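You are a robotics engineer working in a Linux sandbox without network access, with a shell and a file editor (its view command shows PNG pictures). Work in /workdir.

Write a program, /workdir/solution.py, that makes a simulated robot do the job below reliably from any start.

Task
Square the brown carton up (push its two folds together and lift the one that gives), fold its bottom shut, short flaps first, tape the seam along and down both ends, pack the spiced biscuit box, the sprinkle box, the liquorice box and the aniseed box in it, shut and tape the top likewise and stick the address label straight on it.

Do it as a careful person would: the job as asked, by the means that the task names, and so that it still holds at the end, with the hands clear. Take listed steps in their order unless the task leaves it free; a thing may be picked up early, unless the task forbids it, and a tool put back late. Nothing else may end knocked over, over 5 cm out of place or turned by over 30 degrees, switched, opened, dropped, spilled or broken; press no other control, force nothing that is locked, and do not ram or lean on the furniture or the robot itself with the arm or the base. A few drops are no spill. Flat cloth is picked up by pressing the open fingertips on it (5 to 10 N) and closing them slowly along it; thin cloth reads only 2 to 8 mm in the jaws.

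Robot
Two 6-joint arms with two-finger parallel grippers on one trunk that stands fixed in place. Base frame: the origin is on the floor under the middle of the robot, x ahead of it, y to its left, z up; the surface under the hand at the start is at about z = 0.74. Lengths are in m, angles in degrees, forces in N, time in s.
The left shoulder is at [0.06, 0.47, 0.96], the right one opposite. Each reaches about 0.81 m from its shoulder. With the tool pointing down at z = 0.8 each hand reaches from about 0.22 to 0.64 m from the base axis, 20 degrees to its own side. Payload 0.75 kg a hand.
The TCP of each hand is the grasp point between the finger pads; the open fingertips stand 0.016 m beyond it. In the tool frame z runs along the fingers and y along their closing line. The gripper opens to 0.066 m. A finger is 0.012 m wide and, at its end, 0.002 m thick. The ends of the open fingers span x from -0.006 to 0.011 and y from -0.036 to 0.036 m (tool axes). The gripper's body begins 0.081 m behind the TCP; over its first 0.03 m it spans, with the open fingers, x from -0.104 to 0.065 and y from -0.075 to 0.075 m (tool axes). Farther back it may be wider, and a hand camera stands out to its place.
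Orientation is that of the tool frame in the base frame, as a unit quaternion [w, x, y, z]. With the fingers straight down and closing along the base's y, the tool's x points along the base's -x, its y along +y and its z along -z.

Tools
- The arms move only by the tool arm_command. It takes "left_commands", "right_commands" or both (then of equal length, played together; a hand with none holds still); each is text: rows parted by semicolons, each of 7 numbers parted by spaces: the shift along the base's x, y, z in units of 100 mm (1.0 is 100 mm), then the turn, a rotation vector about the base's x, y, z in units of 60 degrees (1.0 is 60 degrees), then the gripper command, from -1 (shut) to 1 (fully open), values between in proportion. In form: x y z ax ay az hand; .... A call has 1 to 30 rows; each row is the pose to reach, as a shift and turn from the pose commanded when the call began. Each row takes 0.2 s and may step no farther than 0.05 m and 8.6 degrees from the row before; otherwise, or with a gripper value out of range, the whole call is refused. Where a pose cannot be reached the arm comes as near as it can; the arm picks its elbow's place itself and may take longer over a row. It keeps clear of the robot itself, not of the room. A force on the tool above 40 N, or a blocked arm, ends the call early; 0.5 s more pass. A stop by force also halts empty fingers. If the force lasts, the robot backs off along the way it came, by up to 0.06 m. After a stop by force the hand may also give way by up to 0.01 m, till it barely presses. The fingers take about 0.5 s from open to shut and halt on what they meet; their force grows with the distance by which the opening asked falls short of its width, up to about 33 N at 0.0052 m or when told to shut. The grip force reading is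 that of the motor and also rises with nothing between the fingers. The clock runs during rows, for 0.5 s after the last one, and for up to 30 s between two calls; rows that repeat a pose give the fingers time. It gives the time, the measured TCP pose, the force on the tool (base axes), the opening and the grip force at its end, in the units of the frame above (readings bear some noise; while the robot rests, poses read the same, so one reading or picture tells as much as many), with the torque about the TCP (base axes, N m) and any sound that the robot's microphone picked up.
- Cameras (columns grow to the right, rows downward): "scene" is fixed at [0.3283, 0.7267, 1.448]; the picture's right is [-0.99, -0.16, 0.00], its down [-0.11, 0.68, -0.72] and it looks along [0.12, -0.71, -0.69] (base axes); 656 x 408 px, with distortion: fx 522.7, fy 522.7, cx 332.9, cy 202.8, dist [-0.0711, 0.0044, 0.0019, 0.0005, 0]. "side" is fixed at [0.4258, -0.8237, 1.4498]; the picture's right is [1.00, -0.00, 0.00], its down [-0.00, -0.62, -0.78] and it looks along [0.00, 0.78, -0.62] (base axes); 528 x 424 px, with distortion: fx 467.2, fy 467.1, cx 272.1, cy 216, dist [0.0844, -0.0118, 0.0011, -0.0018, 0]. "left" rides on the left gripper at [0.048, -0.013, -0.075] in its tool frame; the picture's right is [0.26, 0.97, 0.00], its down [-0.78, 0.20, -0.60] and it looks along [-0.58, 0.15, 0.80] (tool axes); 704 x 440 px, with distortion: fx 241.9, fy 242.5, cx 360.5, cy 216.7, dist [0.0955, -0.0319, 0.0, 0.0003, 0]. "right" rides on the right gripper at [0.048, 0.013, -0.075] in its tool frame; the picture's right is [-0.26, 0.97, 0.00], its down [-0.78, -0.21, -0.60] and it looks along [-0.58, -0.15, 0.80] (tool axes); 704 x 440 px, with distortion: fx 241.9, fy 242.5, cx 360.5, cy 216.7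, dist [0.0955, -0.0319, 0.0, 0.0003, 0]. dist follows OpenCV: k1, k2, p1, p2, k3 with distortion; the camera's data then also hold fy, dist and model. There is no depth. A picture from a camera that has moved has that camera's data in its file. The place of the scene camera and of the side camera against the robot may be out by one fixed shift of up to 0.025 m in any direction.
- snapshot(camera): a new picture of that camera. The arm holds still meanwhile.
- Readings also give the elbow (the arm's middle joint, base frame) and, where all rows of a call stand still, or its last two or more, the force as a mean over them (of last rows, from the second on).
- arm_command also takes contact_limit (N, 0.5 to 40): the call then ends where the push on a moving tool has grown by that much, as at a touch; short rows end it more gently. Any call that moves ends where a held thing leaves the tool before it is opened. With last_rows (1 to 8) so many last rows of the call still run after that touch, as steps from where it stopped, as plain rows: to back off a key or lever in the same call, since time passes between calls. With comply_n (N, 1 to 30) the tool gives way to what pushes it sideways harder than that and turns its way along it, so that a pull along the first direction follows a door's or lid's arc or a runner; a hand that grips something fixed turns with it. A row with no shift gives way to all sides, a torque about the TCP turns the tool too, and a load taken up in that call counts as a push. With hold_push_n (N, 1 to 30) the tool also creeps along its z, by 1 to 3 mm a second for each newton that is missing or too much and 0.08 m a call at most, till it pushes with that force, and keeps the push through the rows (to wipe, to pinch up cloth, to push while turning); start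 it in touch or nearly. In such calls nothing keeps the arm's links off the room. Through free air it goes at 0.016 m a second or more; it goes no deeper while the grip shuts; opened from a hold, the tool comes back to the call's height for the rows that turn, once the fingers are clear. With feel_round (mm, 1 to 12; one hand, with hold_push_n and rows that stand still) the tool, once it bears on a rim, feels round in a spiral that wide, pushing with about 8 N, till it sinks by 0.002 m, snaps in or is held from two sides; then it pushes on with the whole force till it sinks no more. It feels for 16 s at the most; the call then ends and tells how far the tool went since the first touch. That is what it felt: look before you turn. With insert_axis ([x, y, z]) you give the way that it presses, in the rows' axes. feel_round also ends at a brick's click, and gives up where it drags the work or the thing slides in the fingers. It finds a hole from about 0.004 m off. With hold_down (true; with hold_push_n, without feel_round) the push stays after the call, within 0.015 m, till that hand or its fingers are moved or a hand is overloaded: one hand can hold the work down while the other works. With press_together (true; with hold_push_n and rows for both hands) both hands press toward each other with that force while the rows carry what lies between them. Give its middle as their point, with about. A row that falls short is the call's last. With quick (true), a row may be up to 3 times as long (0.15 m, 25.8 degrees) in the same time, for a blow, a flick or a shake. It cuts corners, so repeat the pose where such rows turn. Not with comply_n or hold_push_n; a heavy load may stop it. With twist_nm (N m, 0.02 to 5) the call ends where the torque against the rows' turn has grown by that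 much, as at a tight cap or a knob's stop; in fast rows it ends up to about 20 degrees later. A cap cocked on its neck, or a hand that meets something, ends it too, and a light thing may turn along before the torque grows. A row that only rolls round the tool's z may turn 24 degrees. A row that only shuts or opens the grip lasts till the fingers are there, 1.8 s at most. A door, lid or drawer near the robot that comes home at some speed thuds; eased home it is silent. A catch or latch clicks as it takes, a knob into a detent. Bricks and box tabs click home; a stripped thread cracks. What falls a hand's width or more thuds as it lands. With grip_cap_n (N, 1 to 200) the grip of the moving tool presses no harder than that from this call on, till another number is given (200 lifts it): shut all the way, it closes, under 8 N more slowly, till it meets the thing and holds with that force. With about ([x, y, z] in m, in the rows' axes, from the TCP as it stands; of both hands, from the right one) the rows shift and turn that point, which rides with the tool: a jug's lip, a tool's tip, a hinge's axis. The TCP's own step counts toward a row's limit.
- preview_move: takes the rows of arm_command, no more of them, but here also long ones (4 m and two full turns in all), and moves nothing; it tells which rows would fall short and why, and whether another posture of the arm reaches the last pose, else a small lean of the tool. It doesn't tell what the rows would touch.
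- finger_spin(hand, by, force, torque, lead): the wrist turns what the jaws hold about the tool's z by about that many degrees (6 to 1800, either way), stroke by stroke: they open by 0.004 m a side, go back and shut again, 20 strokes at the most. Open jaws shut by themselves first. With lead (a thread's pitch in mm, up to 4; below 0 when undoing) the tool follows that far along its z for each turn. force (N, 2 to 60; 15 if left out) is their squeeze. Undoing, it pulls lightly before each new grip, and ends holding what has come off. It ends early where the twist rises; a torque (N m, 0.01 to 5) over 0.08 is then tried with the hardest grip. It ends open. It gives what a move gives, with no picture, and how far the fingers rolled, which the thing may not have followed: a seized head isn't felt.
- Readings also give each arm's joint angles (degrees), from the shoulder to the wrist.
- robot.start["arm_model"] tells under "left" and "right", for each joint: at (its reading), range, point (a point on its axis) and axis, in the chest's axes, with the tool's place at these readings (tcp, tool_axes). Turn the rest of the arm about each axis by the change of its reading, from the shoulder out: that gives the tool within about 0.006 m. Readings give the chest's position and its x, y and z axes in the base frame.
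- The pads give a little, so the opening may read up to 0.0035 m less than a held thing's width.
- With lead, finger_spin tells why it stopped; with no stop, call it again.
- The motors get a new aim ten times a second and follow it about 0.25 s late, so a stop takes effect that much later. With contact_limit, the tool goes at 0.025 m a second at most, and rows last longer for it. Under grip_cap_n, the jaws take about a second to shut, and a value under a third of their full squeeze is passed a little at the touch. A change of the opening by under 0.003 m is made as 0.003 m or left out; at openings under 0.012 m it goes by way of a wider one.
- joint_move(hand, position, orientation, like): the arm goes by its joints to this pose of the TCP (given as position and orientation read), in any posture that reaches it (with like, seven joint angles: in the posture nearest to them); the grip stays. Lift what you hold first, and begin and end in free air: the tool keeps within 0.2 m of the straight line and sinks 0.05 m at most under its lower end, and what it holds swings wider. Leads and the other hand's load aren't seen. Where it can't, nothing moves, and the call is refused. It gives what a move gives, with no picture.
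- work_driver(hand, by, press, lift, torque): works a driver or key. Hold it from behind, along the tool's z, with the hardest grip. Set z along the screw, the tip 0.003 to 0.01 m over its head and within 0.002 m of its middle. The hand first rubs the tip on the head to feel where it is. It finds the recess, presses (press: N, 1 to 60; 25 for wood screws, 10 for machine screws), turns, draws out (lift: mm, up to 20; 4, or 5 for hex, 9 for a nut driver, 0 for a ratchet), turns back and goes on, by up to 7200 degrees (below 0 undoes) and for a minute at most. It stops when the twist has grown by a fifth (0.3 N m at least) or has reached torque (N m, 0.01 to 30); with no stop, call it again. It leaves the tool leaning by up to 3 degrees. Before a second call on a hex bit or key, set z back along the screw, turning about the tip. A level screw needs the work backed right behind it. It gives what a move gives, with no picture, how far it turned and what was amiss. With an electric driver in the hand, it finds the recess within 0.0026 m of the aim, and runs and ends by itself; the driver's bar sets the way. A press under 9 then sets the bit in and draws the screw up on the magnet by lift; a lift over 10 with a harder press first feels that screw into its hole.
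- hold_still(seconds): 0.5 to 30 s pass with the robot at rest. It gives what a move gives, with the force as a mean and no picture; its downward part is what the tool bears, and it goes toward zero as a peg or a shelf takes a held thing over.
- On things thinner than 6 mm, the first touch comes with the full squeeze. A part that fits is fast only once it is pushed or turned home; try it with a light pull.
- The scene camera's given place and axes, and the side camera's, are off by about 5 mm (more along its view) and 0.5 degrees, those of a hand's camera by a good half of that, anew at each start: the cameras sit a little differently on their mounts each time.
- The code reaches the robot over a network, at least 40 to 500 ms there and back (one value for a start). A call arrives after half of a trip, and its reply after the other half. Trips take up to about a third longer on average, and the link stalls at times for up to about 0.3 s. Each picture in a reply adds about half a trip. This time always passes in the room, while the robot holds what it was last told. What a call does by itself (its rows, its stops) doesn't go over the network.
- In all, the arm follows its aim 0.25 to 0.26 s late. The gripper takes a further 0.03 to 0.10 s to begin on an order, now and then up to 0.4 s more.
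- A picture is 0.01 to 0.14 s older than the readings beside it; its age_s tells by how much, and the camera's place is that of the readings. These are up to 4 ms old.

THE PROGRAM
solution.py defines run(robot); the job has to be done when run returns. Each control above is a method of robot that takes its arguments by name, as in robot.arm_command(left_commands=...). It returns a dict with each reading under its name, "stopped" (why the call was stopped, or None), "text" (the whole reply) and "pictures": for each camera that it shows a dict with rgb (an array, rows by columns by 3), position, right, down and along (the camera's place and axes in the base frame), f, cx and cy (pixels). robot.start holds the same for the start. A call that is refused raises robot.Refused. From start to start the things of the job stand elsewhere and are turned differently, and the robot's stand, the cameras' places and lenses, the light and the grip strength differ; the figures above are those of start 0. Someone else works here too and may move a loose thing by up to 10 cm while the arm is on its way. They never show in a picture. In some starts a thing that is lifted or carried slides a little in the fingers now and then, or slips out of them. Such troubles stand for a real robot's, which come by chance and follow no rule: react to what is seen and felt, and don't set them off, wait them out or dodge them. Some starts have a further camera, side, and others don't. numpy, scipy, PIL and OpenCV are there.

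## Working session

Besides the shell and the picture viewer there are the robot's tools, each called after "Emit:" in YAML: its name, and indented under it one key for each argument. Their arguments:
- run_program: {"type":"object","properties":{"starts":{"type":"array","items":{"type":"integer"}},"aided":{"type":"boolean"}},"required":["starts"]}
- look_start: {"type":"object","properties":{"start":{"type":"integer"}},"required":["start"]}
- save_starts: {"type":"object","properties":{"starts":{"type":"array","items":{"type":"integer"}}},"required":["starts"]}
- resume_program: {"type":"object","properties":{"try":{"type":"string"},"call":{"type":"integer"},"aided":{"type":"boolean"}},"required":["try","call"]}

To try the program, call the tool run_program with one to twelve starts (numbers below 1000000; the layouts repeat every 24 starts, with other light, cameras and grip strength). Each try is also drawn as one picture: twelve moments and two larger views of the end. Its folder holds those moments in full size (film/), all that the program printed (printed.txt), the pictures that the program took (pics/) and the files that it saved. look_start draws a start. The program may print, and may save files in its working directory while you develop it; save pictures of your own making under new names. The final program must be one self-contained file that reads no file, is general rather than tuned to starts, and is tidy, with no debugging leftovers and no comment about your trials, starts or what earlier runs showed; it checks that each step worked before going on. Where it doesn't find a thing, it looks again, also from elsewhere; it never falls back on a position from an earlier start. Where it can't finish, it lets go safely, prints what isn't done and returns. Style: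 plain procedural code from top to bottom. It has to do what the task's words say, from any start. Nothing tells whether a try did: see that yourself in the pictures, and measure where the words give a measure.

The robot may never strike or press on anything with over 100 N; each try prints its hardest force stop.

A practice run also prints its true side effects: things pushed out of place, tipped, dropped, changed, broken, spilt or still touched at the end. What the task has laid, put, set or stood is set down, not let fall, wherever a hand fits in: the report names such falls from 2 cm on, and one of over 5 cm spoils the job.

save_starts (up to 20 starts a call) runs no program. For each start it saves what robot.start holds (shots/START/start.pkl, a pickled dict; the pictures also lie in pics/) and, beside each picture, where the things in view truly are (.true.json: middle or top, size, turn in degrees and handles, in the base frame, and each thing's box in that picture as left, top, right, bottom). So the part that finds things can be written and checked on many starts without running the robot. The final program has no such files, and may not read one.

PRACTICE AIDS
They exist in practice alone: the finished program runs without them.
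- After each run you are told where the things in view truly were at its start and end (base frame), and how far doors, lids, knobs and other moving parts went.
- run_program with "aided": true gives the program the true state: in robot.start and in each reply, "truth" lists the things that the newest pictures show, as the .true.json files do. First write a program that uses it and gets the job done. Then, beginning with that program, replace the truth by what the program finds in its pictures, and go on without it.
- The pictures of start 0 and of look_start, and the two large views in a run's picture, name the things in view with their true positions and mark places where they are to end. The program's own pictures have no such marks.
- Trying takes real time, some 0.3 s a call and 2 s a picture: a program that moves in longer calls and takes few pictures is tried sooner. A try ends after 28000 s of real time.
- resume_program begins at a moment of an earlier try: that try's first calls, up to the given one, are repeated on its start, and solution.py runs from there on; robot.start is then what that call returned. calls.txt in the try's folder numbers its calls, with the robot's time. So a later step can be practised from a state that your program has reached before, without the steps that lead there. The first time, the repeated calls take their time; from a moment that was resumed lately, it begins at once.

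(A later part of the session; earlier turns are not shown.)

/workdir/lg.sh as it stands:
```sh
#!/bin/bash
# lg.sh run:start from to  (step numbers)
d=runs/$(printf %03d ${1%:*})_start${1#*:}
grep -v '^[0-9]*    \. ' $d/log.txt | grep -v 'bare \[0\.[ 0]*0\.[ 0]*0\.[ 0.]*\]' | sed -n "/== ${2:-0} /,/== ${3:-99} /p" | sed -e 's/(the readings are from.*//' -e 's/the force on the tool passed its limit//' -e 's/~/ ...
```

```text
truly, at the start (base frame, m): brown carton middle [0.339, -0.108, 0.742], turned -88.0 degrees; spiced biscuit box middle [0.395, 0.128, 0.76], turned 179.0 degrees; brown carton inside top [0.294, -0.109, 0.828], turned -88.0 degrees; sprinkle box middle [0.26, 0.277, 0.76], turned -170.0 degrees; liquorice box middle [0.46, 0.296, 0.755], turned -80.0 degrees; aniseed box middle [0.536, 0.037, 0.756], turned 128.0 degrees; address label middle [0.635, -0.373, 0.815], turned -123.0 degrees; brown carton left wall middle [0.338, -0.073, 0.749], turned to 2.0 degrees (shut 90.0, open 0.0); brown carton left bottom flap middle [0.248, -0.075, 0.749], turned to 0.0 degrees (shut 90.0, open 0.0); brown carton front bottom flap middle [0.245, -0.111, 0.742], turned to 0.0 degrees (shut 90.0, open 0.0); brown carton left top flap middle [0.428, -0.071, 0.749], turned to 0.0 degrees (shut 90.0, open 0.0); brown carton front top flap middle [0.432, -0.106, 0.742], turned to 0.0 degrees (shut 90.0, open 0.0); brown carton back wall middle [0.343, -0.278, 0.752], turned to 178.0 degrees (shut 90.0, open 0.0); brown carton back bottom flap middle [0.249, -0.28, 0.752], turned to 0.0 degrees (shut 90.0, open 0.0); brown carton back top flap middle [0.437, -0.275, 0.752], turned to 0.0 degrees (shut 90.0, open 0.0)
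truly, at the end (base frame, m): brown carton middle [0.458, -0.022, 0.792], turned -65.0 degrees; address label middle [0.341, -0.082, 0.845], turned 25.0 degrees; brown carton right top flap middle [0.412, -0.132, 0.836], turned to 93.6 degrees (shut 90.0, open 0.0); brown carton right wall middle [0.431, -0.171, 0.792], turned to 88.7 degrees (shut 90.0, open 0.0); brown carton back top flap middle [0.341, -0.08, 0.843], turned to 90.2 degrees (shut 90.0, open 0.0); brown carton back wall middle [0.301, -0.098, 0.792], turned to 91.3 degrees (shut 90.0, open 0.0); brown carton front top flap middle [0.418, -0.04, 0.843], turned to 90.2 degrees (shut 90.0, open 0.0); brown carton left wall middle [0.328, 0.05, 0.792], turned to 88.7 degrees (shut 90.0, open 0.0); brown carton left top flap middle [0.347, 0.012, 0.839], turned to 89.9 degrees (shut 90.0, open 0.0); blue tape gun middle [0.358, -0.54, 0.769], turned -20.0 degrees; label feeder middle [0.657, -0.387, 0.777], turned -123.0 degrees
truly, parts that move: brown carton left wall turns from 90 (shut) to 0 (open) degrees: 2 at the start, 2 to 135 on the way, 88.7 at the end; brown carton left bottom flap turns from 90 (shut) to 0 (open) degrees: 0 at the start, -0.5 to 103 on the way, 89.7 at the end; brown carton front bottom flap turns from 90 (shut) to 0 (open) degrees: 0 at the start, -2.8 to 90.3 on the way, 90 at the end; brown carton left top flap turns from 90 (shut) to 0 (open) degrees: 0 at the start, -0.8 to 99.7 on the way, 89.9 at the end; brown carton front top flap turns from 90 (shut) to 0 (open) degrees: 0 at the start, -4.3 to 90.3 on the way, 90.2 at the end; brown carton back wall turns from 90 (shut) to 0 (open) degrees: 178 at the start, 45 to 178 on the way, 91.3 at the end; brown carton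 back bottom flap turns from 90 (shut) to 0 (open) degrees: 0 at the start, -13.5 to 90.3 on the way, 90 at the end; brown carton back top flap turns from 90 (shut) to 0 (open) degrees: 0 at the start, -9.9 to 90.3 on the way, 90.2 at the end
all done

start 50: the program ran to its end; ended at 1429 s after 736 calls; force stops 0; side effects: none; picture: runs/134_start50/film.png
truly, at the start (base frame, m): spiced biscuit box middle [0.401, 0.118, 0.76], turned 16.0 degrees; brown carton inside top [0.355, -0.065, 0.828], turned -90.0 degrees; sprinkle box middle [0.431, 0.268, 0.76], turned 179.0 degrees; liquorice box middle [0.598, -0.08, 0.755], turned -176.0 degrees; aniseed box middle [0.613, 0.228, 0.756], turned -121.0 degrees; address label middle [0.615, -0.42, 0.815], turned -90.0 degrees; brown carton back bottom flap middle [0.306, -0.235, 0.752], turned to 0.0 degrees (shut 90.0, open 0.0); brown carton back wall middle [0.4, -0.235, 0.752], turned to 178.0 degrees (shut 90.0, open 0.0); brown carton right bottom flap middle [0.31, -0.27, 0.745], turned to -0.0 degrees (shut 90.0, open 0.0); brown carton front bottom flap middle [0.306, -0.065, 0.742], turned to 0.0 degrees (shut 90.0, open 0.0); brown carton left bottom flap middle [0.31, -0.03, 0.749], turned to 0.0 degrees (shut 90.0, open 0.0); brown carton right wall middle [0.4, -0.27, 0.745], turned to 2.0 degrees (shut 90.0, open 0.0); brown carton left wall middle [0.4, -0.03, 0.749], turned to 2.0 degrees (shut 90.0, open 0.0); brown carton back top flap middle [0.494, -0.235, 0.752], turned to 0.0 degrees (shut 90.0, open 0.0); brown carton right top flap middle [0.49, -0.27, 0.745], turned to -0.0 degrees (shut 90.0, open 0.0); brown carton front top flap middle [0.494, -0.065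, 0.742], turned to 0.0 degrees (shut 90.0, open 0.0)
truly, at the end (base frame, m): brown carton middle [0.457, -0.025, 0.792], turned -67.0 degrees; address label middle [0.335, -0.076, 0.845], turned 23.0 degrees; brown carton right top flap middle [0.408, -0.131, 0.837], turned to 93.4 degrees (shut 90.0, open 0.0); brown carton right wall middle [0.424, -0.171, 0.792], turned to 90.0 degrees (shut 90.0, open 0.0); brown carton back top flap middle [0.337, -0.076, 0.843], turned to 90.2 degrees (shut 90.0, open 0.0); brown carton back wall middle [0.297, -0.093, 0.792], turned to 90.0 degrees (shut 90.0, open 0.0); brown carton front top flap middle [0.417, -0.042, 0.843], turned to 90.2 degrees (shut 90.0, open 0.0); brown carton left wall middle [0.329, 0.053, 0.792], turned to 90.0 degrees (shut 90.0, open 0.0); blue tape gun middle [0.412, -0.495, 0.769], turned -10.0 degrees; brown carton left top flap middle [0.346, 0.014, 0.839], turned to 89.9 degrees (shut 90.0, open 0.0); label feeder middle [0.641, -0.42, 0.777], turned -90.0 degrees
truly, parts that move: brown carton back bottom flap turns from 90 (shut) to 0 (open) degrees: 0 at the start, -15.2 to 90.3 on the way, 90 at the end; brown carton back wall turns from 90 (shut) to 0 (open) degrees: 178 at the start, 45 to 178 on the way, 90 at the end; brown carton right bottom flap turns from 90 (shut) to 0 (open) degrees: -0 at the start, -0 to 144.2 on the way, 89.7 at the end; brown carton front bottom flap turns from 90 (shut) to 0 (open) degrees: 0 at the start, -3.2 to 90 on the way, 90 at the end; brown carton left bottom flap turns from 90 (shut) to 0 (open) degrees: 0 at the start, 0 to 98.2 on the way, 89.7 at the end; brown carton right wall turns from 90 (shut) to 0 (open) degrees: 2 at the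 start, 2 to 135 on the way, 90 at the end; brown carton left wall turns from 90 (shut) to 0 (open) degrees: 2 at the start, 2 to 135 on the way, 90 at the end; brown carton back top flap turns from 90 (shut) to 0 (open) degrees: 0 at the start, -8.9 to 90.3 on the way, 90.2 at the end
all done

start 57: the program ran to its end; ended at 1389 s after 710 calls; force stops 0; side effects: none; picture: runs/134_start57/film.png
truly, at the start (base frame, m): brown carton middle [0.4, 0.085, 0.742], turned -90.0 degrees; spiced biscuit box middle [0.409, 0.431, 0.76], turned -92.0 degrees; brown carton inside top [0.355, 0.085, 0.828], turned -90.0 degrees; sprinkle box middle [0.404, 0.282, 0.76], turned 164.0 degrees; liquorice box middle [0.595, 0.325, 0.755], turned 17.0 degrees; aniseed box middle [0.593, -0.02, 0.756], turned 51.0 degrees; address label middle [0.615, -0.27, 0.815], turned -90.0 degrees; brown carton back bottom flap middle [0.306, -0.085, 0.752], turned to 0.0 degrees (shut 90.0, open 0.0); brown carton right bottom flap middle [0.31, -0.12, 0.745], turned to -0.0 degrees (shut 90.0, open 0.0); brown carton left wall middle [0.4, 0.12, 0.749], turned to 2.0 degrees (shut 90.0, open 0.0); brown carton back wall middle [0.4, -0.085, 0.752], turned to 178.0 degrees (shut 90.0, open 0.0); brown carton left bottom flap middle [0.31, 0.12, 0.749], turned to 0.0 degrees (shut 90.0, open 0.0); brown carton right wall middle [0.4, -0.12, 0.745], turned to 2.0 degrees (shut 90.0, open 0.0); brown carton left top flap middle [0.49, 0.12, 0.749], turned to 0.0 degrees (shut 90.0, open 0.0); brown carton front bottom flap middle [0.306, 0.085, 0.742], turned to 0.0 degrees (shut 90.0, open 0.0); brown carton front top flap middle [0.494, 0.085, 0.742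], turned to 0.0 degrees (shut 90.0, open 0.0)
truly, at the end (base frame, m): brown carton middle [0.465, -0.023, 0.792], turned -67.0 degrees; address label middle [0.346, -0.075, 0.845], turned 23.0 degrees; brown carton right top flap middle [0.416, -0.131, 0.836], turned to 93.5 degrees (shut 90.0, open 0.0); blue tape gun middle [0.412, -0.343, 0.769], turned -9.0 degrees; brown carton right wall middle [0.433, -0.17, 0.792], turned to 88.9 degrees (shut 90.0, open 0.0); brown carton back top flap middle [0.346, -0.076, 0.843], turned to 90.2 degrees (shut 90.0, open 0.0); brown carton back wall middle [0.306, -0.093, 0.792], turned to 91.1 degrees (shut 90.0, open 0.0); brown carton front top flap middle [0.425, -0.039, 0.843], turned to 90.2 degrees (shut 90.0, open 0.0); brown carton left wall middle [0.339, 0.055, 0.792], turned to 88.9 degrees (shut 90.0, open 0.0); brown carton left top flap middle [0.356, 0.015, 0.839], turned to 89.9 degrees (shut 90.0, open 0.0); label feeder middle [0.641, -0.27, 0.777], turned -90.0 degrees
truly, parts that move: brown carton back bottom flap turns from 90 (shut) to 0 (open) degrees: 0 at the start, -14 to 90.3 on the way, 90 at the end; brown carton right bottom flap turns from 90 (shut) to 0 (open) degrees: -0 at the start, -0 to 143.3 on the way, 89.7 at the end; brown carton left wall turns from 90 (shut) to 0 (open) degrees: 2 at the start, 2 to 135 on the way, 88.9 at the end; brown carton back wall turns from 90 (shut) to 0 (open) degrees: 178 at the start, 45 to 178 on the way, 91.1 at the end; brown carton left bottom flap turns from 90 (shut) to 0 (open) degrees: 0 at the start, 0 to 99.6 on the way, 89.7 at the end; brown carton right wall turns from 90 (shut) to 0 (open) degrees: 2 at the start, 2 to 90.8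 on the way, 88.9 at the end; brown carton left top flap turns from 90 (shut) to 0 (open) degrees: 0 at the start, 0 to 98.7 on the way, 89.9 at the end; brown carton front bottom flap turns from 90 (shut) to 0 (open) degrees: 0 at the start, -3 to 90.3 on the way, 90 at the end
all done

start 66: the program ran to its end; ended at 1452 s after 718 calls; force stops 0; side effects: none; picture: runs/134_start66/film.png
truly, at the start (base frame, m): brown carton middle [0.45, 0.035, 0.742], turned -90.0 degrees; spiced biscuit box middle [0.371, 0.256, 0.76], turned 163.0 degrees; brown carton inside top [0.405, 0.035, 0.828], turned -90.0 degrees; sprinkle box middle [0.468, 0.392, 0.76], turned 17.0 degrees; liquorice box middle [0.609, 0.355, 0.755], turned 0.0 degrees; aniseed box middle [0.637, 0.107, 0.756], turned -41.0 degrees; address label middle [0.665, -0.32, 0.815], turned -90.0 degrees; brown carton back bottom flap middle [0.356, -0.135, 0.752], turned to 0.0 degrees (shut 90.0, open 0.0); brown carton right bottom flap middle [0.36, -0.17, 0.745], turned to -0.0 degrees (shut 90.0, open 0.0); brown carton front bottom flap middle [0.356, 0.035, 0.742], turned to 0.0 degrees (shut 90.0, open 0.0); brown carton left bottom flap middle [0.36, 0.07, 0.749], turned to 0.0 degrees (shut 90.0, open 0.0); brown carton back wall middle [0.45, -0.135, 0.752], turned to 178.0 degrees (shut 90.0, open 0.0); brown carton right wall middle [0.45, -0.17, 0.745], turned to 2.0 degrees (shut 90.0, open 0.0); brown carton left wall middle [0.45, 0.07, 0.749], turned to 2.0 degrees (shut 90.0, open 0.0); brown carton left top flap middle [0.54, 0.07, 0.749], turned to 0.0 degrees (shut 90.0, open 0.0); brown carton back top flap middle [0.544, -0.135, 0.752],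 turned to 0.0 degrees (shut 90.0, open 0.0)
truly, at the end (base frame, m): brown carton middle [0.468, -0.029, 0.792], turned -69.0 degrees; address label middle [0.346, -0.074, 0.845], turned 21.0 degrees; brown carton right top flap middle [0.415, -0.135, 0.837], turned to 92.9 degrees (shut 90.0, open 0.0); brown carton right wall middle [0.431, -0.175, 0.792], turned to 88.7 degrees (shut 90.0, open 0.0); brown carton back top flap middle [0.348, -0.079, 0.843], turned to 90.2 degrees (shut 90.0, open 0.0); brown carton back wall middle [0.307, -0.094, 0.792], turned to 91.3 degrees (shut 90.0, open 0.0); blue tape gun middle [0.463, -0.386, 0.769], turned -11.0 degrees; brown carton front top flap middle [0.428, -0.044, 0.843], turned to 90.2 degrees (shut 90.0, open 0.0); brown carton left wall middle [0.344, 0.052, 0.792], turned to 88.7 degrees (shut 90.0, open 0.0); brown carton left top flap middle [0.36, 0.012, 0.839], turned to 89.9 degrees (shut 90.0, open 0.0); label feeder middle [0.691, -0.32, 0.777], turned -90.0 degrees
truly, parts that move: brown carton back bottom flap turns from 90 (shut) to 0 (open) degrees: 0 at the start, -14.3 to 90.3 on the way, 90 at the end; brown carton right bottom flap turns from 90 (shut) to 0 (open) degrees: -0 at the start, -0 to 145.3 on the way, 89.7 at the end; brown carton front bottom flap turns from 90 (shut) to 0 (open) degrees: 0 at the start, -3 to 90.3 on the way, 90 at the end; brown carton left bottom flap turns from 90 (shut) to 0 (open) degrees: 0 at the start, 0 to 99.5 on the way, 89.7 at the end; brown carton back wall turns from 90 (shut) to 0 (open) degrees: 178 at the start, 45 to 178 on the way, 91.3 at the end; brown carton right wall turns from 90 (shut) to 0 (open) degrees: 2 at the start,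 2 to 88.9 on the way, 88.7 at the end; brown carton left wall turns from 90 (shut) to 0 (open) degrees: 2 at the start, 2 to 135 on the way, 88.7 at the end; brown carton left top flap turns from 90 (shut) to 0 (open) degrees: 0 at the start, 0 to 102.5 on the way, 89.9 at the end
all done

start 68: the program ran to its end; ended at 1452 s after 854 calls; force stops 0; side effects: none; picture: runs/134_start68/film.png
truly, at the start (base frame, m): brown carton middle [0.333, -0.134, 0.742], turned -74.0 degrees; spiced biscuit box middle [0.302, 0.122, 0.76], turned -84.0 degrees; brown carton inside top [0.291, -0.146, 0.828], turned -74.0 degrees; sprinkle box middle [0.522, 0.244, 0.76], turned 131.0 degrees; liquorice box middle [0.451, 0.105, 0.755], turned -174.0 degrees; aniseed box middle [0.645, -0.085, 0.756], turned -157.0 degrees; address label middle [0.649, -0.446, 0.815], turned -110.0 degrees; brown carton back wall middle [0.381, -0.297, 0.752], turned to 178.0 degrees (shut 90.0, open 0.0); brown carton back bottom flap middle [0.291, -0.323, 0.752], turned to 0.0 degrees (shut 90.0, open 0.0); brown carton right wall middle [0.391, -0.331, 0.745], turned to 2.0 degrees (shut 90.0, open 0.0); brown carton back top flap middle [0.471, -0.271, 0.752], turned to 0.0 degrees (shut 90.0, open 0.0); brown carton left wall middle [0.324, -0.1, 0.749], turned to 2.0 degrees (shut 90.0, open 0.0); brown carton right bottom flap middle [0.304, -0.356, 0.745], turned to -0.0 degrees (shut 90.0, open 0.0); brown carton front bottom flap middle [0.243, -0.16, 0.742], turned to 0.0 degrees (shut 90.0, open 0.0); brown carton left bottom flap middle [0.237, -0.125, 0.749], turned to 0.0 degrees (shut 90.0, open 0.0); brown carton right top flap middle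 [0.477, -0.306, 0.745], turned to -0.0 degrees (shut 90.0, open 0.0)
truly, at the end (base frame, m): brown carton middle [0.459, -0.015, 0.792], turned -65.0 degrees; address label middle [0.346, -0.069, 0.845], turned 25.0 degrees; brown carton right top flap middle [0.413, -0.124, 0.838], turned to 92.0 degrees (shut 90.0, open 0.0); brown carton right wall middle [0.432, -0.163, 0.792], turned to 89.1 degrees (shut 90.0, open 0.0); brown carton back top flap middle [0.342, -0.071, 0.843], turned to 90.2 degrees (shut 90.0, open 0.0); brown carton back wall middle [0.302, -0.089, 0.792], turned to 90.9 degrees (shut 90.0, open 0.0); brown carton front top flap middle [0.42, -0.033, 0.843], turned to 90.2 degrees (shut 90.0, open 0.0); brown carton left wall middle [0.33, 0.059, 0.792], turned to 89.1 degrees (shut 90.0, open 0.0); brown carton left top flap middle [0.349, 0.02, 0.839], turned to 89.9 degrees (shut 90.0, open 0.0); blue tape gun middle [0.425, -0.534, 0.769], turned 0.0 degrees
truly, parts that move: brown carton back wall turns from 90 (shut) to 0 (open) degrees: 178 at the start, 45 to 178 on the way, 90.9 at the end; brown carton back bottom flap turns from 90 (shut) to 0 (open) degrees: 0 at the start, -13.6 to 90.3 on the way, 90 at the end; brown carton right wall turns from 90 (shut) to 0 (open) degrees: 2 at the start, 2 to 89.4 on the way, 89.1 at the end; brown carton back top flap turns from 90 (shut) to 0 (open) degrees: 0 at the start, -8.7 to 90.3 on the way, 90.2 at the end; brown carton left wall turns from 90 (shut) to 0 (open) degrees: 2 at the start, 2 to 135 on the way, 89.1 at the end; brown carton right bottom flap turns from 90 (shut) to 0 (open) degrees: -0 at the start, -0 to 143.9 on the way, 89.7 at the end; brown carton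 front bottom flap turns from 90 (shut) to 0 (open) degrees: 0 at the start, -3 to 90.3 on the way, 90 at the end; brown carton left bottom flap turns from 90 (shut) to 0 (open) degrees: 0 at the start, 0 to 99.8 on the way, 89.7 at the end
all done

start 52: the program ran to its end; ended at 1469 s after 787 calls; force stops 0; side effects: none; picture: runs/134_start52/film.png
truly, at the start (base frame, m): brown carton middle [0.35, 0.015, 0.742], turned -66.0 degrees; spiced biscuit box middle [0.279, 0.335, 0.76], turned 45.0 degrees; brown carton inside top [0.309, -0.003, 0.828], turned -66.0 degrees; sprinkle box middle [0.412, 0.25, 0.76], turned 66.0 degrees; liquorice box middle [0.548, 0.125, 0.755], turned 92.0 degrees; aniseed box middle [0.567, 0.337, 0.756], turned -142.0 degrees; address label middle [0.588, -0.298, 0.815], turned -98.0 degrees; brown carton left bottom flap middle [0.254, 0.011, 0.749], turned to 0.0 degrees (shut 90.0, open 0.0); brown carton front bottom flap middle [0.264, -0.023, 0.742], turned to 0.0 degrees (shut 90.0, open 0.0); brown carton left wall middle [0.336, 0.047, 0.749], turned to 2.0 degrees (shut 90.0, open 0.0); brown carton back bottom flap middle [0.332, -0.178, 0.752], turned to 0.0 degrees (shut 90.0, open 0.0); brown carton back wall middle [0.418, -0.141, 0.752], turned to 178.0 degrees (shut 90.0, open 0.0); brown carton left top flap middle [0.419, 0.083, 0.749], turned to 0.0 degrees (shut 90.0, open 0.0); brown carton front top flap middle [0.436, 0.052, 0.742], turned to 0.0 degrees (shut 90.0, open 0.0); brown carton back top flap middle [0.504, -0.103, 0.752], turned to 0.0 degrees (shut 90.0, open 0.0); blue tape gun middle [0.366, -0.365, 0.769], turned -1.0 degrees
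truly, at the end (base frame, m): brown carton middle [0.459, -0.025, 0.792], turned -68.0 degrees; address label middle [0.336, -0.073, 0.845], turned 22.0 degrees; brown carton right top flap middle [0.408, -0.132, 0.838], turned to 92.0 degrees (shut 90.0, open 0.0); blue tape gun middle [0.363, -0.366, 0.769], turned -2.0 degrees; brown carton right wall middle [0.425, -0.172, 0.792], turned to 89.1 degrees (shut 90.0, open 0.0); brown carton back top flap middle [0.339, -0.076, 0.843], turned to 90.2 degrees (shut 90.0, open 0.0); brown carton back wall middle [0.299, -0.092, 0.792], turned to 90.9 degrees (shut 90.0, open 0.0); brown carton front top flap middle [0.419, -0.041, 0.843], turned to 90.2 degrees (shut 90.0, open 0.0); brown carton left wall middle [0.333, 0.054, 0.792], turned to 89.1 degrees (shut 90.0, open 0.0); brown carton left top flap middle [0.35, 0.014, 0.839], turned to 89.9 degrees (shut 90.0, open 0.0); label feeder middle [0.614, -0.301, 0.777], turned -98.0 degrees
truly, parts that move: brown carton left bottom flap turns from 90 (shut) to 0 (open) degrees: 0 at the start, 0 to 99.5 on the way, 89.8 at the end; brown carton front bottom flap turns from 90 (shut) to 0 (open) degrees: 0 at the start, -2.5 to 90.3 on the way, 90 at the end; brown carton left wall turns from 90 (shut) to 0 (open) degrees: 2 at the start, 2 to 135 on the way, 89.1 at the end; brown carton back bottom flap turns from 90 (shut) to 0 (open) degrees: 0 at the start, -15.2 to 90.3 on the way, 90 at the end; brown carton back wall turns from 90 (shut) to 0 (open) degrees: 178 at the start, 45 to 178 on the way, 90.9 at the end; brown carton left top flap turns from 90 (shut) to 0 (open) degrees: 0 at the start, 0 to 97.7 on the way, 89.9 at the end; brown carton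 front top flap turns from 90 (shut) to 0 (open) degrees: 0 at the start, -3.5 to 90.3 on the way, 90.2 at the end; brown carton back top flap turns from 90 (shut) to 0 (open) degrees: 0 at the start, -9 to 90.3 on the way, 90.2 at the end
all done

start 54: the program ran to its end; ended at 1126 s after 717 calls; force stops 0; side effects: none; picture: runs/134_start54/film.png
truly, at the start (base frame, m): brown carton middle [0.322, 0.048, 0.742], turned -98.0 degrees; spiced biscuit box middle [0.506, 0.245, 0.76], turned -179.0 degrees; brown carton inside top [0.278, 0.055, 0.828], turned -98.0 degrees; sprinkle box middle [0.309, 0.271, 0.76], turned 72.0 degrees; liquorice box middle [0.542, 0.146, 0.755], turned 156.0 degrees; aniseed box middle [0.576, 0.389, 0.756], turned -8.0 degrees; address label middle [0.606, -0.348, 0.815], turned -110.0 degrees; brown carton back wall middle [0.297, -0.12, 0.752], turned to 178.0 degrees (shut 90.0, open 0.0); brown carton back top flap middle [0.39, -0.134, 0.752], turned to 0.0 degrees (shut 90.0, open 0.0); brown carton back bottom flap middle [0.204, -0.106, 0.752], turned to 0.0 degrees (shut 90.0, open 0.0); brown carton front top flap middle [0.415, 0.034, 0.742], turned to 0.0 degrees (shut 90.0, open 0.0); brown carton left wall middle [0.327, 0.083, 0.749], turned to 2.0 degrees (shut 90.0, open 0.0); brown carton left top flap middle [0.416, 0.07, 0.749], turned to 0.0 degrees (shut 90.0, open 0.0); brown carton front bottom flap middle [0.229, 0.062, 0.742], turned to 0.0 degrees (shut 90.0, open 0.0); brown carton left bottom flap middle [0.238, 0.096, 0.749], turned to 0.0 degrees (shut 90.0, open 0.0); blue tape gun middle [0.377, -0.416, 0.769], turned -1.0 degrees
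truly, at the end (base frame, m): brown carton middle [0.459, -0.023, 0.792], turned -66.0 degrees; address label middle [0.339, -0.078, 0.845], turned 24.0 degrees; brown carton right top flap middle [0.41, -0.132, 0.838], turned to 91.9 degrees (shut 90.0, open 0.0); brown carton right wall middle [0.428, -0.171, 0.792], turned to 88.8 degrees (shut 90.0, open 0.0); brown carton back top flap middle [0.34, -0.078, 0.843], turned to 90.2 degrees (shut 90.0, open 0.0); blue tape gun middle [0.376, -0.417, 0.769], turned 0.0 degrees; brown carton back wall middle [0.301, -0.096, 0.792], turned to 91.2 degrees (shut 90.0, open 0.0); brown carton front top flap middle [0.419, -0.04, 0.843], turned to 90.2 degrees (shut 90.0, open 0.0); brown carton left wall middle [0.331, 0.052, 0.792], turned to 88.8 degrees (shut 90.0, open 0.0); brown carton left top flap middle [0.349, 0.013, 0.839], turned to 89.9 degrees (shut 90.0, open 0.0); label feeder middle [0.631, -0.357, 0.777], turned -110.0 degrees
truly, parts that move: brown carton back wall turns from 90 (shut) to 0 (open) degrees: 178 at the start, 45 to 178 on the way, 91.2 at the end; brown carton back top flap turns from 90 (shut) to 0 (open) degrees: 0 at the start, -9.4 to 90.3 on the way, 90.2 at the end; brown carton back bottom flap turns from 90 (shut) to 0 (open) degrees: 0 at the start, -14.3 to 90.3 on the way, 90 at the end; brown carton front top flap turns from 90 (shut) to 0 (open) degrees: 0 at the start, -3.3 to 90.3 on the way, 90.2 at the end; brown carton left wall turns from 90 (shut) to 0 (open) degrees: 2 at the start, 2 to 135 on the way, 88.8 at the end; brown carton left top flap turns from 90 (shut) to 0 (open) degrees: 0 at the start, 0 to 99.5 on the way, 89.9 at the end; brown carton front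 bottom flap turns from 90 (shut) to 0 (open) degrees: 0 at the start, -3.3 to 90.3 on the way, 90 at the end; brown carton left bottom flap turns from 90 (shut) to 0 (open) degrees: 0 at the start, -0.2 to 101.3 on the way, 89.7 at the end
all done

start 56: the program ran to its end; ended at 1544 s after 814 calls; force stops 0; side effects: none; picture: runs/134_start56/film.png
truly, at the start (base frame, m): brown carton middle [0.391, -0.021, 0.742], turned -101.0 degrees; spiced biscuit box middle [0.254, 0.337, 0.76], turned 173.0 degrees; brown carton inside top [0.348, -0.013, 0.828], turned -101.0 degrees; sprinkle box middle [0.4, 0.193, 0.76], turned 94.0 degrees; liquorice box middle [0.532, 0.165, 0.755], turned 99.0 degrees; aniseed box middle [0.564, 0.299, 0.756], turned 118.0 degrees; address label middle [0.581, -0.33, 0.815], turned -74.0 degrees; blue tape gun middle [0.358, -0.486, 0.769], turned -3.0 degrees; brown carton left bottom flap middle [0.31, 0.031, 0.749], turned to 0.0 degrees (shut 90.0, open 0.0); brown carton left wall middle [0.398, 0.013, 0.749], turned to 2.0 degrees (shut 90.0, open 0.0); label feeder middle [0.606, -0.323, 0.777], turned -74.0 degrees; brown carton front bottom flap middle [0.299, -0.003, 0.742], turned to 0.0 degrees (shut 90.0, open 0.0); brown carton right top flap middle [0.44, -0.24, 0.745], turned to -0.0 degrees (shut 90.0, open 0.0); brown carton left top flap middle [0.486, -0.004, 0.749], turned to 0.0 degrees (shut 90.0, open 0.0); brown carton right wall middle [0.352, -0.223, 0.745], turned to 2.0 degrees (shut 90.0, open 0.0); brown carton back top flap middle [0.451, -0.206, 0.752], turned to 0.0 degrees (shut 90.0, open 0.0)
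truly, at the end (base frame, m): brown carton middle [0.461, -0.027, 0.792], turned -68.0 degrees; address label middle [0.341, -0.075, 0.845], turned 23.0 degrees; brown carton right top flap middle [0.41, -0.135, 0.839], turned to 89.9 degrees (shut 90.0, open 0.0); brown carton right wall middle [0.426, -0.174, 0.792], turned to 88.8 degrees (shut 90.0, open 0.0); brown carton back top flap middle [0.341, -0.079, 0.843], turned to 90.2 degrees (shut 90.0, open 0.0); brown carton back wall middle [0.301, -0.095, 0.792], turned to 91.2 degrees (shut 90.0, open 0.0); blue tape gun middle [0.354, -0.482, 0.769], turned -3.0 degrees; brown carton front top flap middle [0.421, -0.043, 0.843], turned to 90.2 degrees (shut 90.0, open 0.0); brown carton left wall middle [0.335, 0.052, 0.792], turned to 88.8 degrees (shut 90.0, open 0.0); brown carton left top flap middle [0.352, 0.012, 0.839], turned to 89.9 degrees (shut 90.0, open 0.0); label feeder middle [0.606, -0.323, 0.777], turned -74.0 degrees
truly, parts that move: brown carton left bottom flap turns from 90 (shut) to 0 (open) degrees: 0 at the start, 0 to 104.7 on the way, 89.7 at the end; brown carton left wall turns from 90 (shut) to 0 (open) degrees: 2 at the start, 2 to 135 on the way, 88.8 at the end; brown carton front bottom flap turns from 90 (shut) to 0 (open) degrees: 0 at the start, -3.1 to 90.3 on the way, 90 at the end; brown carton right top flap turns from 90 (shut) to 0 (open) degrees: -0 at the start, -0 to 167.3 on the way, 89.9 at the end; brown carton left top flap turns from 90 (shut) to 0 (open) degrees: 0 at the start, 0 to 102.5 on the way, 89.9 at the end; brown carton right wall turns from 90 (shut) to 0 (open) degrees: 2 at the start, 2 to 135 on the way, 88.8 at the end; brown carton back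 top flap turns from 90 (shut) to 0 (open) degrees: 0 at the start, -8.5 to 90.3 on the way, 90.2 at the end; brown carton back wall turns from 90 (shut) to 0 (open) degrees: 178 at the start, 45 to 178 on the way, 91.2 at the end
all done

start 58: the program ran to its end; ended at 1373 s after 1031 calls; force stops 2, the hardest at 45 N; side effects: none; picture: runs/134_start58/film.png
truly, at the start (base frame, m): brown carton middle [0.4, 0.085, 0.742], turned -90.0 degrees; spiced biscuit box middle [0.282, 0.305, 0.76], turned -70.0 degrees; brown carton inside top [0.355, 0.085, 0.828], turned -90.0 degrees; sprinkle box middle [0.386, 0.375, 0.76], turned -77.0 degrees; liquorice box middle [0.621, 0.199, 0.755], turned -86.0 degrees; aniseed box middle [0.569, 0.295, 0.756], turned 80.0 degrees; address label middle [0.615, -0.27, 0.815], turned -90.0 degrees; brown carton back bottom flap middle [0.306, -0.085, 0.752], turned to 0.0 degrees (shut 90.0, open 0.0); brown carton back wall middle [0.4, -0.085, 0.752], turned to 178.0 degrees (shut 90.0, open 0.0); brown carton front bottom flap middle [0.306, 0.085, 0.742], turned to 0.0 degrees (shut 90.0, open 0.0); brown carton left bottom flap middle [0.31, 0.12, 0.749], turned to 0.0 degrees (shut 90.0, open 0.0); brown carton left wall middle [0.4, 0.12, 0.749], turned to 2.0 degrees (shut 90.0, open 0.0); brown carton back top flap middle [0.494, -0.085, 0.752], turned to 0.0 degrees (shut 90.0, open 0.0); brown carton front top flap middle [0.494, 0.085, 0.742], turned to 0.0 degrees (shut 90.0, open 0.0); brown carton left top flap middle [0.49, 0.12, 0.749], turned to 0.0 degrees (shut 90.0, open 0.0); blue tape gun middle [0.409, -0.343, 0.769], turned -10.0 degrees
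truly, at the end (base frame, m): brown carton middle [0.442, 0.043, 0.792], turned -33.0 degrees; spiced biscuit box middle [0.387, 0.031, 0.767], turned -32.0 degrees; liquorice box middle [0.382, 0.033, 0.802], turned -33.0 degrees; aniseed box middle [0.34, -0.039, 0.803], turned 146.0 degrees; address label middle [0.615, -0.27, 0.815], turned -90.0 degrees; brown carton back top flap middle [0.364, -0.077, 0.874], turned to 44.7 degrees (shut 90.0, open 0.0); brown carton back wall middle [0.347, -0.102, 0.792], turned to 90.2 degrees (shut 90.0, open 0.0); brown carton right top flap middle [0.461, -0.072, 0.837], turned to 92.5 degrees (shut 90.0, open 0.0); brown carton front top flap middle [0.423, 0.015, 0.87], turned to 51.8 degrees (shut 90.0, open 0.0); brown carton left top flap middle [0.329, 0.014, 0.841], turned to 87.5 degrees (shut 90.0, open 0.0); brown carton right wall middle [0.497, -0.096, 0.792], turned to 89.8 degrees (shut 90.0, open 0.0); brown carton left wall middle [0.292, 0.037, 0.792], turned to 89.8 degrees (shut 90.0, open 0.0); blue tape gun middle [0.376, -0.57, 0.767], turned 66.0 degrees; brown carton right bottom flap middle [0.461, -0.072, 0.745], turned to 89.7 degrees (shut 90.0, open 0.0); label feeder middle [0.641, -0.27, 0.777], turned -90.0 degrees
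truly, parts that move: brown carton back bottom flap turns from 90 (shut) to 0 (open) degrees: 0 at the start, -13.2 to 90.3 on the way, 90.1 at the end; brown carton back wall turns from 90 (shut) to 0 (open) degrees: 178 at the start, 45.2 to 178 on the way, 90.2 at the end; brown carton front bottom flap turns from 90 (shut) to 0 (open) degrees: 0 at the start, -4.1 to 90.3 on the way, 90 at the end; brown carton left bottom flap turns from 90 (shut) to 0 (open) degrees: 0 at the start, -0.1 to 112.6 on the way, 89.7 at the end; brown carton left wall turns from 90 (shut) to 0 (open) degrees: 2 at the start, 2 to 134.8 on the way, 89.8 at the end; brown carton back top flap turns from 90 (shut) to 0 (open) degrees: 0 at the start, -9.1 to 88.3 on the way, 44.7 at the end; brown carton front top flap turns from 90 (shut) to 0 (open) degrees: 0 at the start, -4.6 to 90.3 on the way, 51.8 at the end; brown carton left top flap turns from 90 (shut) to 0 (open) degrees: 0 at the start, 0 to 98.6 on the way, 87.5 at the end
NOT DONE tape the top
```

```bash
cd /workdir && cat lt.sh && grep -n -i "trouble\|NOT DONE\|^== \|step" runs/134_start36/log.txt | cut -c1-200 | head -60
```

```text
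#!/bin/bash
# lt.sh run:start from to : terse log
./lg.sh $1 ${2:-0} ${3:-99} | sed -e 's/ | C\[.*//' -e 's/ | F\[.*//' | cut -c1-${W:-130}
19:91 Trouble: a move was cut short: stopped in row 7 (right hand): the force on the tool passed its limit at 46 N (the readings are from after the stop); the commanded pose is now the measured one
118:322 Trouble: the tape gun does not bear on the carton
156:429 Trouble: the tape gun does not bear on the carton
207:549 Trouble: the tape gun does not bear on the carton
258:669 Trouble: the tape gun does not bear on the carton
296:775 Trouble: the tape gun does not bear on the carton
348:897 Trouble: the tape gun does not bear on the carton
456:1170 NOT DONE tape the bottom
```

```bash
cd /workdir && grep -n -i "trouble\|NOT DONE" runs/134_start58/log.txt | cut -c1-200 | head -60; for s in 43 45 48 50 57 66 68 52 54 56; do echo "--$s"; grep -i "trouble" runs/134_start$s/log.txt | cut -c1-160; done
```

```text
43:96 Trouble: a move was cut short: stopped in row 18 (right hand): the force on the tool passed its limit at 45 N (the readings are from after the stop); the commanded pose is now the measured one
64:155 Trouble: a move was cut short: stopped in row 5 (left hand): the arm was blocked; the commanded pose is now the measured one
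73:188 Trouble: a move was cut short: stopped in row 11 (right hand): the force on the tool passed its limit at 45 N (the readings are from after the stop); the commanded pose is now the measured one
138:343 Trouble: a move was cut short: stopped in row 5 (right hand): the held thing left the tool; the commanded pose is now the measured one
221:589 Trouble: the tape gun is not where it was
227:621 Trouble: the tape gun is not to be seen
233:653 Trouble: the tape gun is not where it was
239:686 Trouble: the tape gun is not where it was
244:714 Trouble: the tape gun is not where it was
250:746 Trouble: the tape gun is not to be seen
256:777 Trouble: the tape gun is not to be seen
262:808 Trouble: the tape gun is not to be seen
268:839 Trouble: the tape gun is not to be seen
274:870 Trouble: the tape gun is not to be seen
280:901 Trouble: the tape gun is not to be seen
286:932 Trouble: the tape gun is not to be seen
292:963 Trouble: the tape gun is not to be seen
298:994 Trouble: the tape gun is not to be seen
304:1025 Trouble: the tape gun is not to be seen
305:1025 NOT DONE tape the top
--43
--45
108 Trouble: the carton did not open
--48
128 Trouble: the carton did not open
210 Trouble: the carton did not open
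582 Trouble: a move was cut short: stopped in row 6 (left hand): the held thing left the tool; the commanded pose is now the measured one
919 Trouble: the label is not to be seen
952 Trouble: the label is not to be seen
985 Trouble: the label is not to be seen
1018 Trouble: the label is not to be seen
--50
--57
--66
--68
459 Trouble: the left hand does not hold what it should
488 Trouble: the liquorice box is not where it was
--52
378 Trouble: a move was cut short: stopped in row 7 (left hand): the held thing left the tool; the commanded pose is now the measured one
406 Trouble: the spiced biscuit box is not where it was
--54
--56
60 Trouble: a move was cut short: stopped in row 6 (left hand): the held thing left the tool; the commanded pose is now the measured one
390 Trouble: a move was cut short: stopped in row 4 (left hand): the force on the tool changed by as much as was asked; the commanded pose now lies on the row's
418 Trouble: the spiced biscuit box is not where it was
768 Trouble: a move was cut short: out of reach
```

```bash
cd /workdir && cat lg.sh; sed -n 1,160p runs/134_start36/log.txt | cut -c1-230 | sed -n 60,160p
```

```text
#!/bin/bash
# lg.sh run:start from to  (step numbers)
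d=runs/$(printf %03d ${1%:*})_start${1#*:}
grep -v '^[0-9]*    \. ' $d/log.txt | grep -v 'bare \[0\.[ 0]*0\.[ 0]*0\.[ 0.]*\]' | sed -n "/== ${2:-0} /,/== ${3:-99} /p" | sed -e 's/(the readings are from.*//' -e 's/the force on the tool passed its limit//' -e 's/~//g' -e 's/  */ /g' -e 's/\[ /[/g' | grep -v 'Trouble: a move was cut short: stopped' | cut -c1-${W:-150}
196   watch q0.91 tall [335 -96] y18 a-2 [ 2 -2  1 85] ERR -2 2 y0.9 | C[258 -121 876] y-72 t90 w88 L0 R90 F1 B-1 F[-5  2 -3][ 0  0 -3]
201   bare [0. 0. 0. 0.] | C[258 -121 876] y-72 t90 w88 L0 R90 F1 B-1 F[ 0 -1  2][1 0 3]
205   grasp 2.6 | C[259 -121 877] y-72 t90 w88 L0 R80 F1 B-1 F[-1 -1  2][-3 -2  0]
206   L | C[265 -121 876] y-75 t90 w89 L85 R80 F-3 B-1 F[ 0 -1  7][4 1 0]
207   L | C[264 -121 876] y-74 t90 w90 L95 R80 F-4 B-1 F[ 2 -1  6][5 1 1]
208   near | C[262 -117 876] y-74 t90 w88 L96 R85 F46 B-1 F[1 0 7][-4 -2  5]
212   far -2 -4 15 | C[250 -132 876] y-64 t90 w89 L89 R89 F49 B76 F[ 2 -1  7][-2 -2  2]
216   both | C[251 -127 876] y-64 t90 w88 L90 R90 F90 B80 F[1 0 6][-2  1  8]
217   rest | C[247 -140 876] y-57 t90 w89 L88 R88 F45 B46 F[ 0  0 -3][6 3 0]
222   watch q0.93 tall [314 -96] y33 a-1 [47 46 81 83] ERR -2 -1 y0.1 | C[247 -140 876] y-57 t90 w89 L88 R88 F45 B46 F[ 2 -1  0][-4  0 -3]
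222 == 8 tape the bottom t=348
227   bare [0. 0. 0. 0.] | C[247 -140 876] y-57 t90 w89 L88 R88 F45 B46 F[ 1 -1  3][ 1 -2  3]
228   caged left | C[247 -140 876] y-57 t90 w89 L88 R88 F44 B46 F[-4  6  1][-3 -4 -1]
229   shoved | C[330 -162 876] y-41 t90 w89 L88 R88 F44 B46 F[-3  4  0][-5 -2  0]
235   watch q0.92 tall [382 -100] y48 a-1 [46 46 82 78] ERR -3 -0 y-0.1 | C[330 -162 876] y-41 t90 w89 L88 R88 F44 B46 F[-7  2 -3][-6  0 -3]
240   search tape gun 0.99 | C[330 -162 876] y-41 t90 w89 L88 R88 F44 B46 F[-5  2 -2][6 2 1]
245   gun 0.99 2 | C[330 -162 876] y-41 t90 w89 L88 R88 F44 B46 F[-3  2 -1][0 0 1]
249   grasp 21.8 | C[330 -162 876] y-41 t90 w89 L88 R88 F44 B46 F[-3  0 -1][0 1 0]
256   gun 0.98 5 | C[330 -162 876] y-41 t90 w89~ L88 R88 F44 B46 F[-1  0  0][2 0 1]
261   grasp 22.4 | C[330 -162 876] y-41 t90 w89 L88 R88 F44~ B46 F[-1  1  0][0 1 0]
265   held 0.91 | C[330 -162 876] y-41 t90 w89 L88 R88 F44 B46 F[ 0 -2  2][-8 -3 -8]
269   bare [0. 0. 0. 0.] | C[330 -162 876] y-41 t90 w89 L88 R88 F44 B46 F[ 0 -2  2][-8 -3 -8]
285    . 2 -149 -72 | -3 -145 -80 | 1 -146 -78 | 318 -185 F-5 M-0.06 
286    . 4 -151 -71 | -2 -148 -79 | 2 -149 -77 | 318 -185 F-5 M-0.03 
287    . 5 -131 -71 | -1 -138 -84 | 2 -138 -83 | 318 -185 F-5 M-0.20 
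288    . 6 -127 -71 | -1 -138 -83 | 3 -139 -83 | 318 -185 F-5 M-0.23 
289    . 6 -123 -71 | -1 -137 -83 | 3 -137 -83 | 318 -185 F-5 M-0.39 
290    . 7 -119 -71 | -2 -136 -83 | 3 -138 -83 | 318 -185 F-4 M-0.50 
291    . 8 -115 -71 | -1 -135 -84 | 3 -138 -84 | 318 -185 F-4 M-0.55 
292    . 9 -111 -71 | -1 -132 -83 | 4 -139 -84 | 318 -185 F-3 M-0.64 
293    . 9 -107 -71 | -1 -132 -83 | 4 -138 -84 | 318 -185 F-5 M-0.65 
294    . 10 -103 -71 | 0 -130 -83 | 4 -139 -86 | 318 -185 F-5 M-0.75 
295    . 9 -103 -21 | -0 -126 -36 | 6 -139 -40 | 318 -185 F-9 M-0.79 
297    . 2 -150 -74 | -5 -147 -80 | 5 -150 -81 | 318 -185 F-6 M-0.01 
298    . 5 -150 -73 | -2 -149 -79 | 8 -153 -81 | 318 -185 F-5 M0.06 
299    . 6 -130 -73 | 1 -133 -85 | 10 -137 -87 | 318 -185 F-5 M-0.14 
300    . 6 -126 -73 | -0 -133 -85 | 10 -138 -87 | 318 -185 F-4 M-0.17 
301    . 6 -122 -73 | -0 -133 -84 | 8 -139 -87 | 318 -185 F-4 M-0.24 
302    . 6 -118 -73 | -0 -133 -84 | 9 -139 -87 | 318 -185 F-5 M-0.42 
303    . 6 -114 -73 | -1 -133 -84 | 10 -139 -86 | 318 -185 F-5 M-0.52 
304    . 6 -110 -73 | -1 -131 -84 | 8 -139 -86 | 318 -185 F-4 M-0.64 
305    . 7 -106 -73 | -1 -130 -83 | 7 -138 -86 | 318 -185 F-4 M-0.70 
306    . 7 -102 -73 | -0 -127 -83 | 8 -139 -87 | 318 -185 F-4 M-0.77 
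307    . 7 -98 -73 | -1 -125 -82 | 7 -138 -87 | 318 -185 F-5 M-0.82 
308    . 8 -98 -23 | -2 -121 -38 | 10 -139 -44 | 318 -185 F-9 M-0.77 
310    . 3 -148 -74 | -7 -147 -80 | 7 -152 -84 | 318 -185 F-4 M0.00 
311    . 7 -148 -73 | -2 -146 -79 | 11 -152 -83 | 318 -185 F-5 M-0.04 
312    . 8 -128 -73 | 2 -132 -84 | 17 -139 -89 | 318 -185 F-4 M-0.02 
313    . 7 -124 -73 | 0 -132 -84 | 15 -138 -88 | 318 -185 F-5 M-0.14 
314    . 7 -120 -73 | 1 -133 -85 | 14 -138 -88 | 318 -185 F-4 M-0.28 
315    . 7 -116 -73 | -0 -132 -84 | 13 -140 -88 | 318 -185 F-5 M-0.41 
316    . 7 -112 -73 | -1 -133 -84 | 13 -137 -88 | 318 -185 F-5 M-0.53 
317    . 7 -108 -73 | -1 -131 -84 | 13 -138 -88 | 318 -185 F-5 M-0.57 
318    . 8 -104 -73 | -1 -130 -85 | 12 -137 -90 | 318 -185 F-4 M-0.69 
319    . 8 -100 -73 | -1 -128 -84 | 13 -138 -90 | 318 -185 F-4 M-0.77 
320    . 9 -96 -73 | -1 -125 -84 | 14 -139 -90 | 318 -185 F-5 M-0.82 
321    . 9 -92 -73 | 0 -121 -84 | 14 -140 -92 | 318 -185 F-4 M-0.82 
322    . 9 -88 -73 | -1 -118 -85 | 14 -139 -93 | 318 -185 F-4 M-1.01 
322 Trouble: the tape gun does not bear on the carton
338   watch q0.94 tall [325 -98] y55 a-2 [40 47 86 85] ERR -2 -1 y0.3 | C[279 -166 876] y-35 t90 w88 L89 R89 F39 B48 F[-6  3 -2][-5  1 -3]
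341   cover 0.00 0 0 | C[279 -166 876] y-35 t90 w88 L89 R89 F39 B48 F[ 4 -3  1][-8 -2 -4]
346   watch q0.92 tall [324 -95] y55 a-2 [39 47 87 32] ERR -3 2 y0.1 | C[279 -166 876] y-35 t90 w88 L89 R89 F39 B48 F[-5  3 -3][6 0 2]
353   bare [0. 0. 0. 0.] | C[279 -166 876] y-35 t90 w88 L89 R89 F39 B48 F[ 2 -3 -2][-2  0  0]
354   caged left | C[279 -164 876] y-35 t90 w88 L89 R89 F39 B48 F[-2  5  0][-3 -4  0]
355   shoved | C[329 -163 876] y-41 t90 w88 L89 R89 F39 B48 F[-5  6  0][-5 -2  0]
361   watch q0.94 tall [382 -101] y49 a-2 [40 47 87 71] ERR -3 -1 y0.5 | C[330 -163 876] y-41 t90 w88 L89 R89 F39 B48 F[-5  2 -2][-5  0 -3]
364   cover 0.00 0 0 | C[330 -163 876] y-41 t90 w88 L89 R89 F39 B48 F[ 4 -3  2][-8  0 -3]
369   watch q0.94 tall [381 -100] y49 a-3 [40 47 86 74] ERR -4 1 y0.7 | C[330 -163 876] y-41 t90 w88 L89 R89 F39 B48 F[-7  3 -3][7 1 1]
374   search tape gun 0.99 | C[330 -163 876] y-41 t90 w88 L89 R89 F39 B48 F[-5  2 -1][6 1 1]
379   gun 0.98 1 | C[330 -163 876] y-41 t90 w88~ L89 R89 F39 B48 F[-3  1 -2][1 2 3]
382   grasp 21.8 | C[330 -163 876] y-41 t90 w88 L89 R89 F39~ B48 F[-3  1 -1][-4 -2  5]
386   held 0.91 | C[330 -163 876] y-41 t90 w88 L89 R89 F39 B48 F[ 1 -2  3][-8 -2 -7]
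390   bare [0. 0. 0. 0.] | C[330 -163 876] y-41 t90 w88 L89 R89 F39 B48 F[ 1 -2  3][-8 -2 -7]
406    . 2 -150 -74 | -4 -148 -82 | -2 -146 -82 | 314 -186 F-4 M-0.03 
407    . 3 -151 -71 | -2 -149 -78 | 1 -150 -78 | 314 -186 F-4 M-0.01 
408    . 4 -131 -71 | -4 -139 -84 | -3 -140 -84 | 314 -186 F-6 M-0.25 
409    . 6 -127 -71 | -4 -139 -84 | -2 -139 -84 | 314 -186 F-4 M-0.32 
410    . 7 -123 -71 | -2 -138 -84 | 0 -139 -84 | 314 -186 F-4 M-0.42 
411    . 8 -119 -71 | -1 -137 -84 | 2 -141 -86 | 314 -186 F-5 M-0.46 
412    . 8 -115 -71 | -2 -135 -83 | 2 -140 -84 | 314 -186 F-5 M-0.54 
413    . 8 -111 -71 | -2 -133 -82 | 1 -139 -84 | 314 -186 F-5 M-0.66 
414    . 9 -107 -71 | -2 -131 -81 | 1 -140 -84 | 314 -186 F-5 M-0.71 
415    . 9 -107 -21 | -1 -129 -37 | 2 -140 -41 | 314 -186 F-9 M-0.81 
417    . 1 -148 -75 | -6 -148 -81 | -0 -152 -84 | 314 -186 F-5 M0.02 
418    . 4 -149 -73 | -4 -148 -79 | 1 -153 -82 | 314 -186 F-4 M-0.04 
419    . 5 -129 -73 | -2 -135 -84 | 3 -139 -87 | 314 -186 F-4 M-0.11 
420    . 6 -125 -73 | -3 -134 -84 | 1 -140 -87 | 314 -186 F-4 M-0.25 
421    . 7 -121 -73 | -2 -135 -86 | 3 -141 -89 | 314 -186 F-4 M-0.40 
422    . 8 -117 -73 | -2 -135 -86 | 3 -139 -89 | 314 -186 F-4 M-0.48 
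423    . 8 -113 -73 | -2 -134 -85 | 6 -141 -89 | 314 -186 F-6 M-0.59 
424    . 8 -109 -73 | -1 -133 -85 | 4 -140 -88 | 314 -186 F-5 M-0.69 
425    . 8 -105 -73 | -1 -131 -86 | 5 -141 -90 | 314 -186 F-4 M-0.71 
426    . 8 -101 -73 | -1 -129 -85 | 4 -140 -89 | 314 -186 F-5 M-0.78 
427    . 8 -97 -73 | -1 -126 -84 | 6 -140 -89 | 314 -186 F-4 M-0.84 
428    . 8 -93 -73 | -2 -124 -85 | 4 -140 -91 | 314 -186 F-4 M-0.85 
429    . 9 -89 -73 | -2 -120 -85 | 4 -140 -92 | 314 -186 F-5 M-0.86 
429 Trouble: the tape gun does not bear on the carton
445   watch q0.93 tall [322 -101] y53 a-2 [40 48 86 77] ERR -2 -1 y-0.2 | C[274 -168 876] y-36 t90 w88 L89 R89 F39 B48 F[-5  2 -2][-6  0 -3]
448   cover 0.00 0 0 | C[274 -168 876] y-36 t90 w88 L89 R89 F39 B48 F[ 3 -3  2][-5 -1 -2]
453   watch q0.90 tall [322 -100] y53 a-2 [39 48 85 88] ERR -2 1 y-0.6 | C[274 -168 876] y-36 t90 w88 L89 R89 F39 B48 F[-6  1 -4][6 0 2]
459   bare [0. 0. 0. 0.] | C[274 -168 876] y-36 t90 w88 L89 R89 F39 B48 F[1 0 0][-5 -1  0]
```

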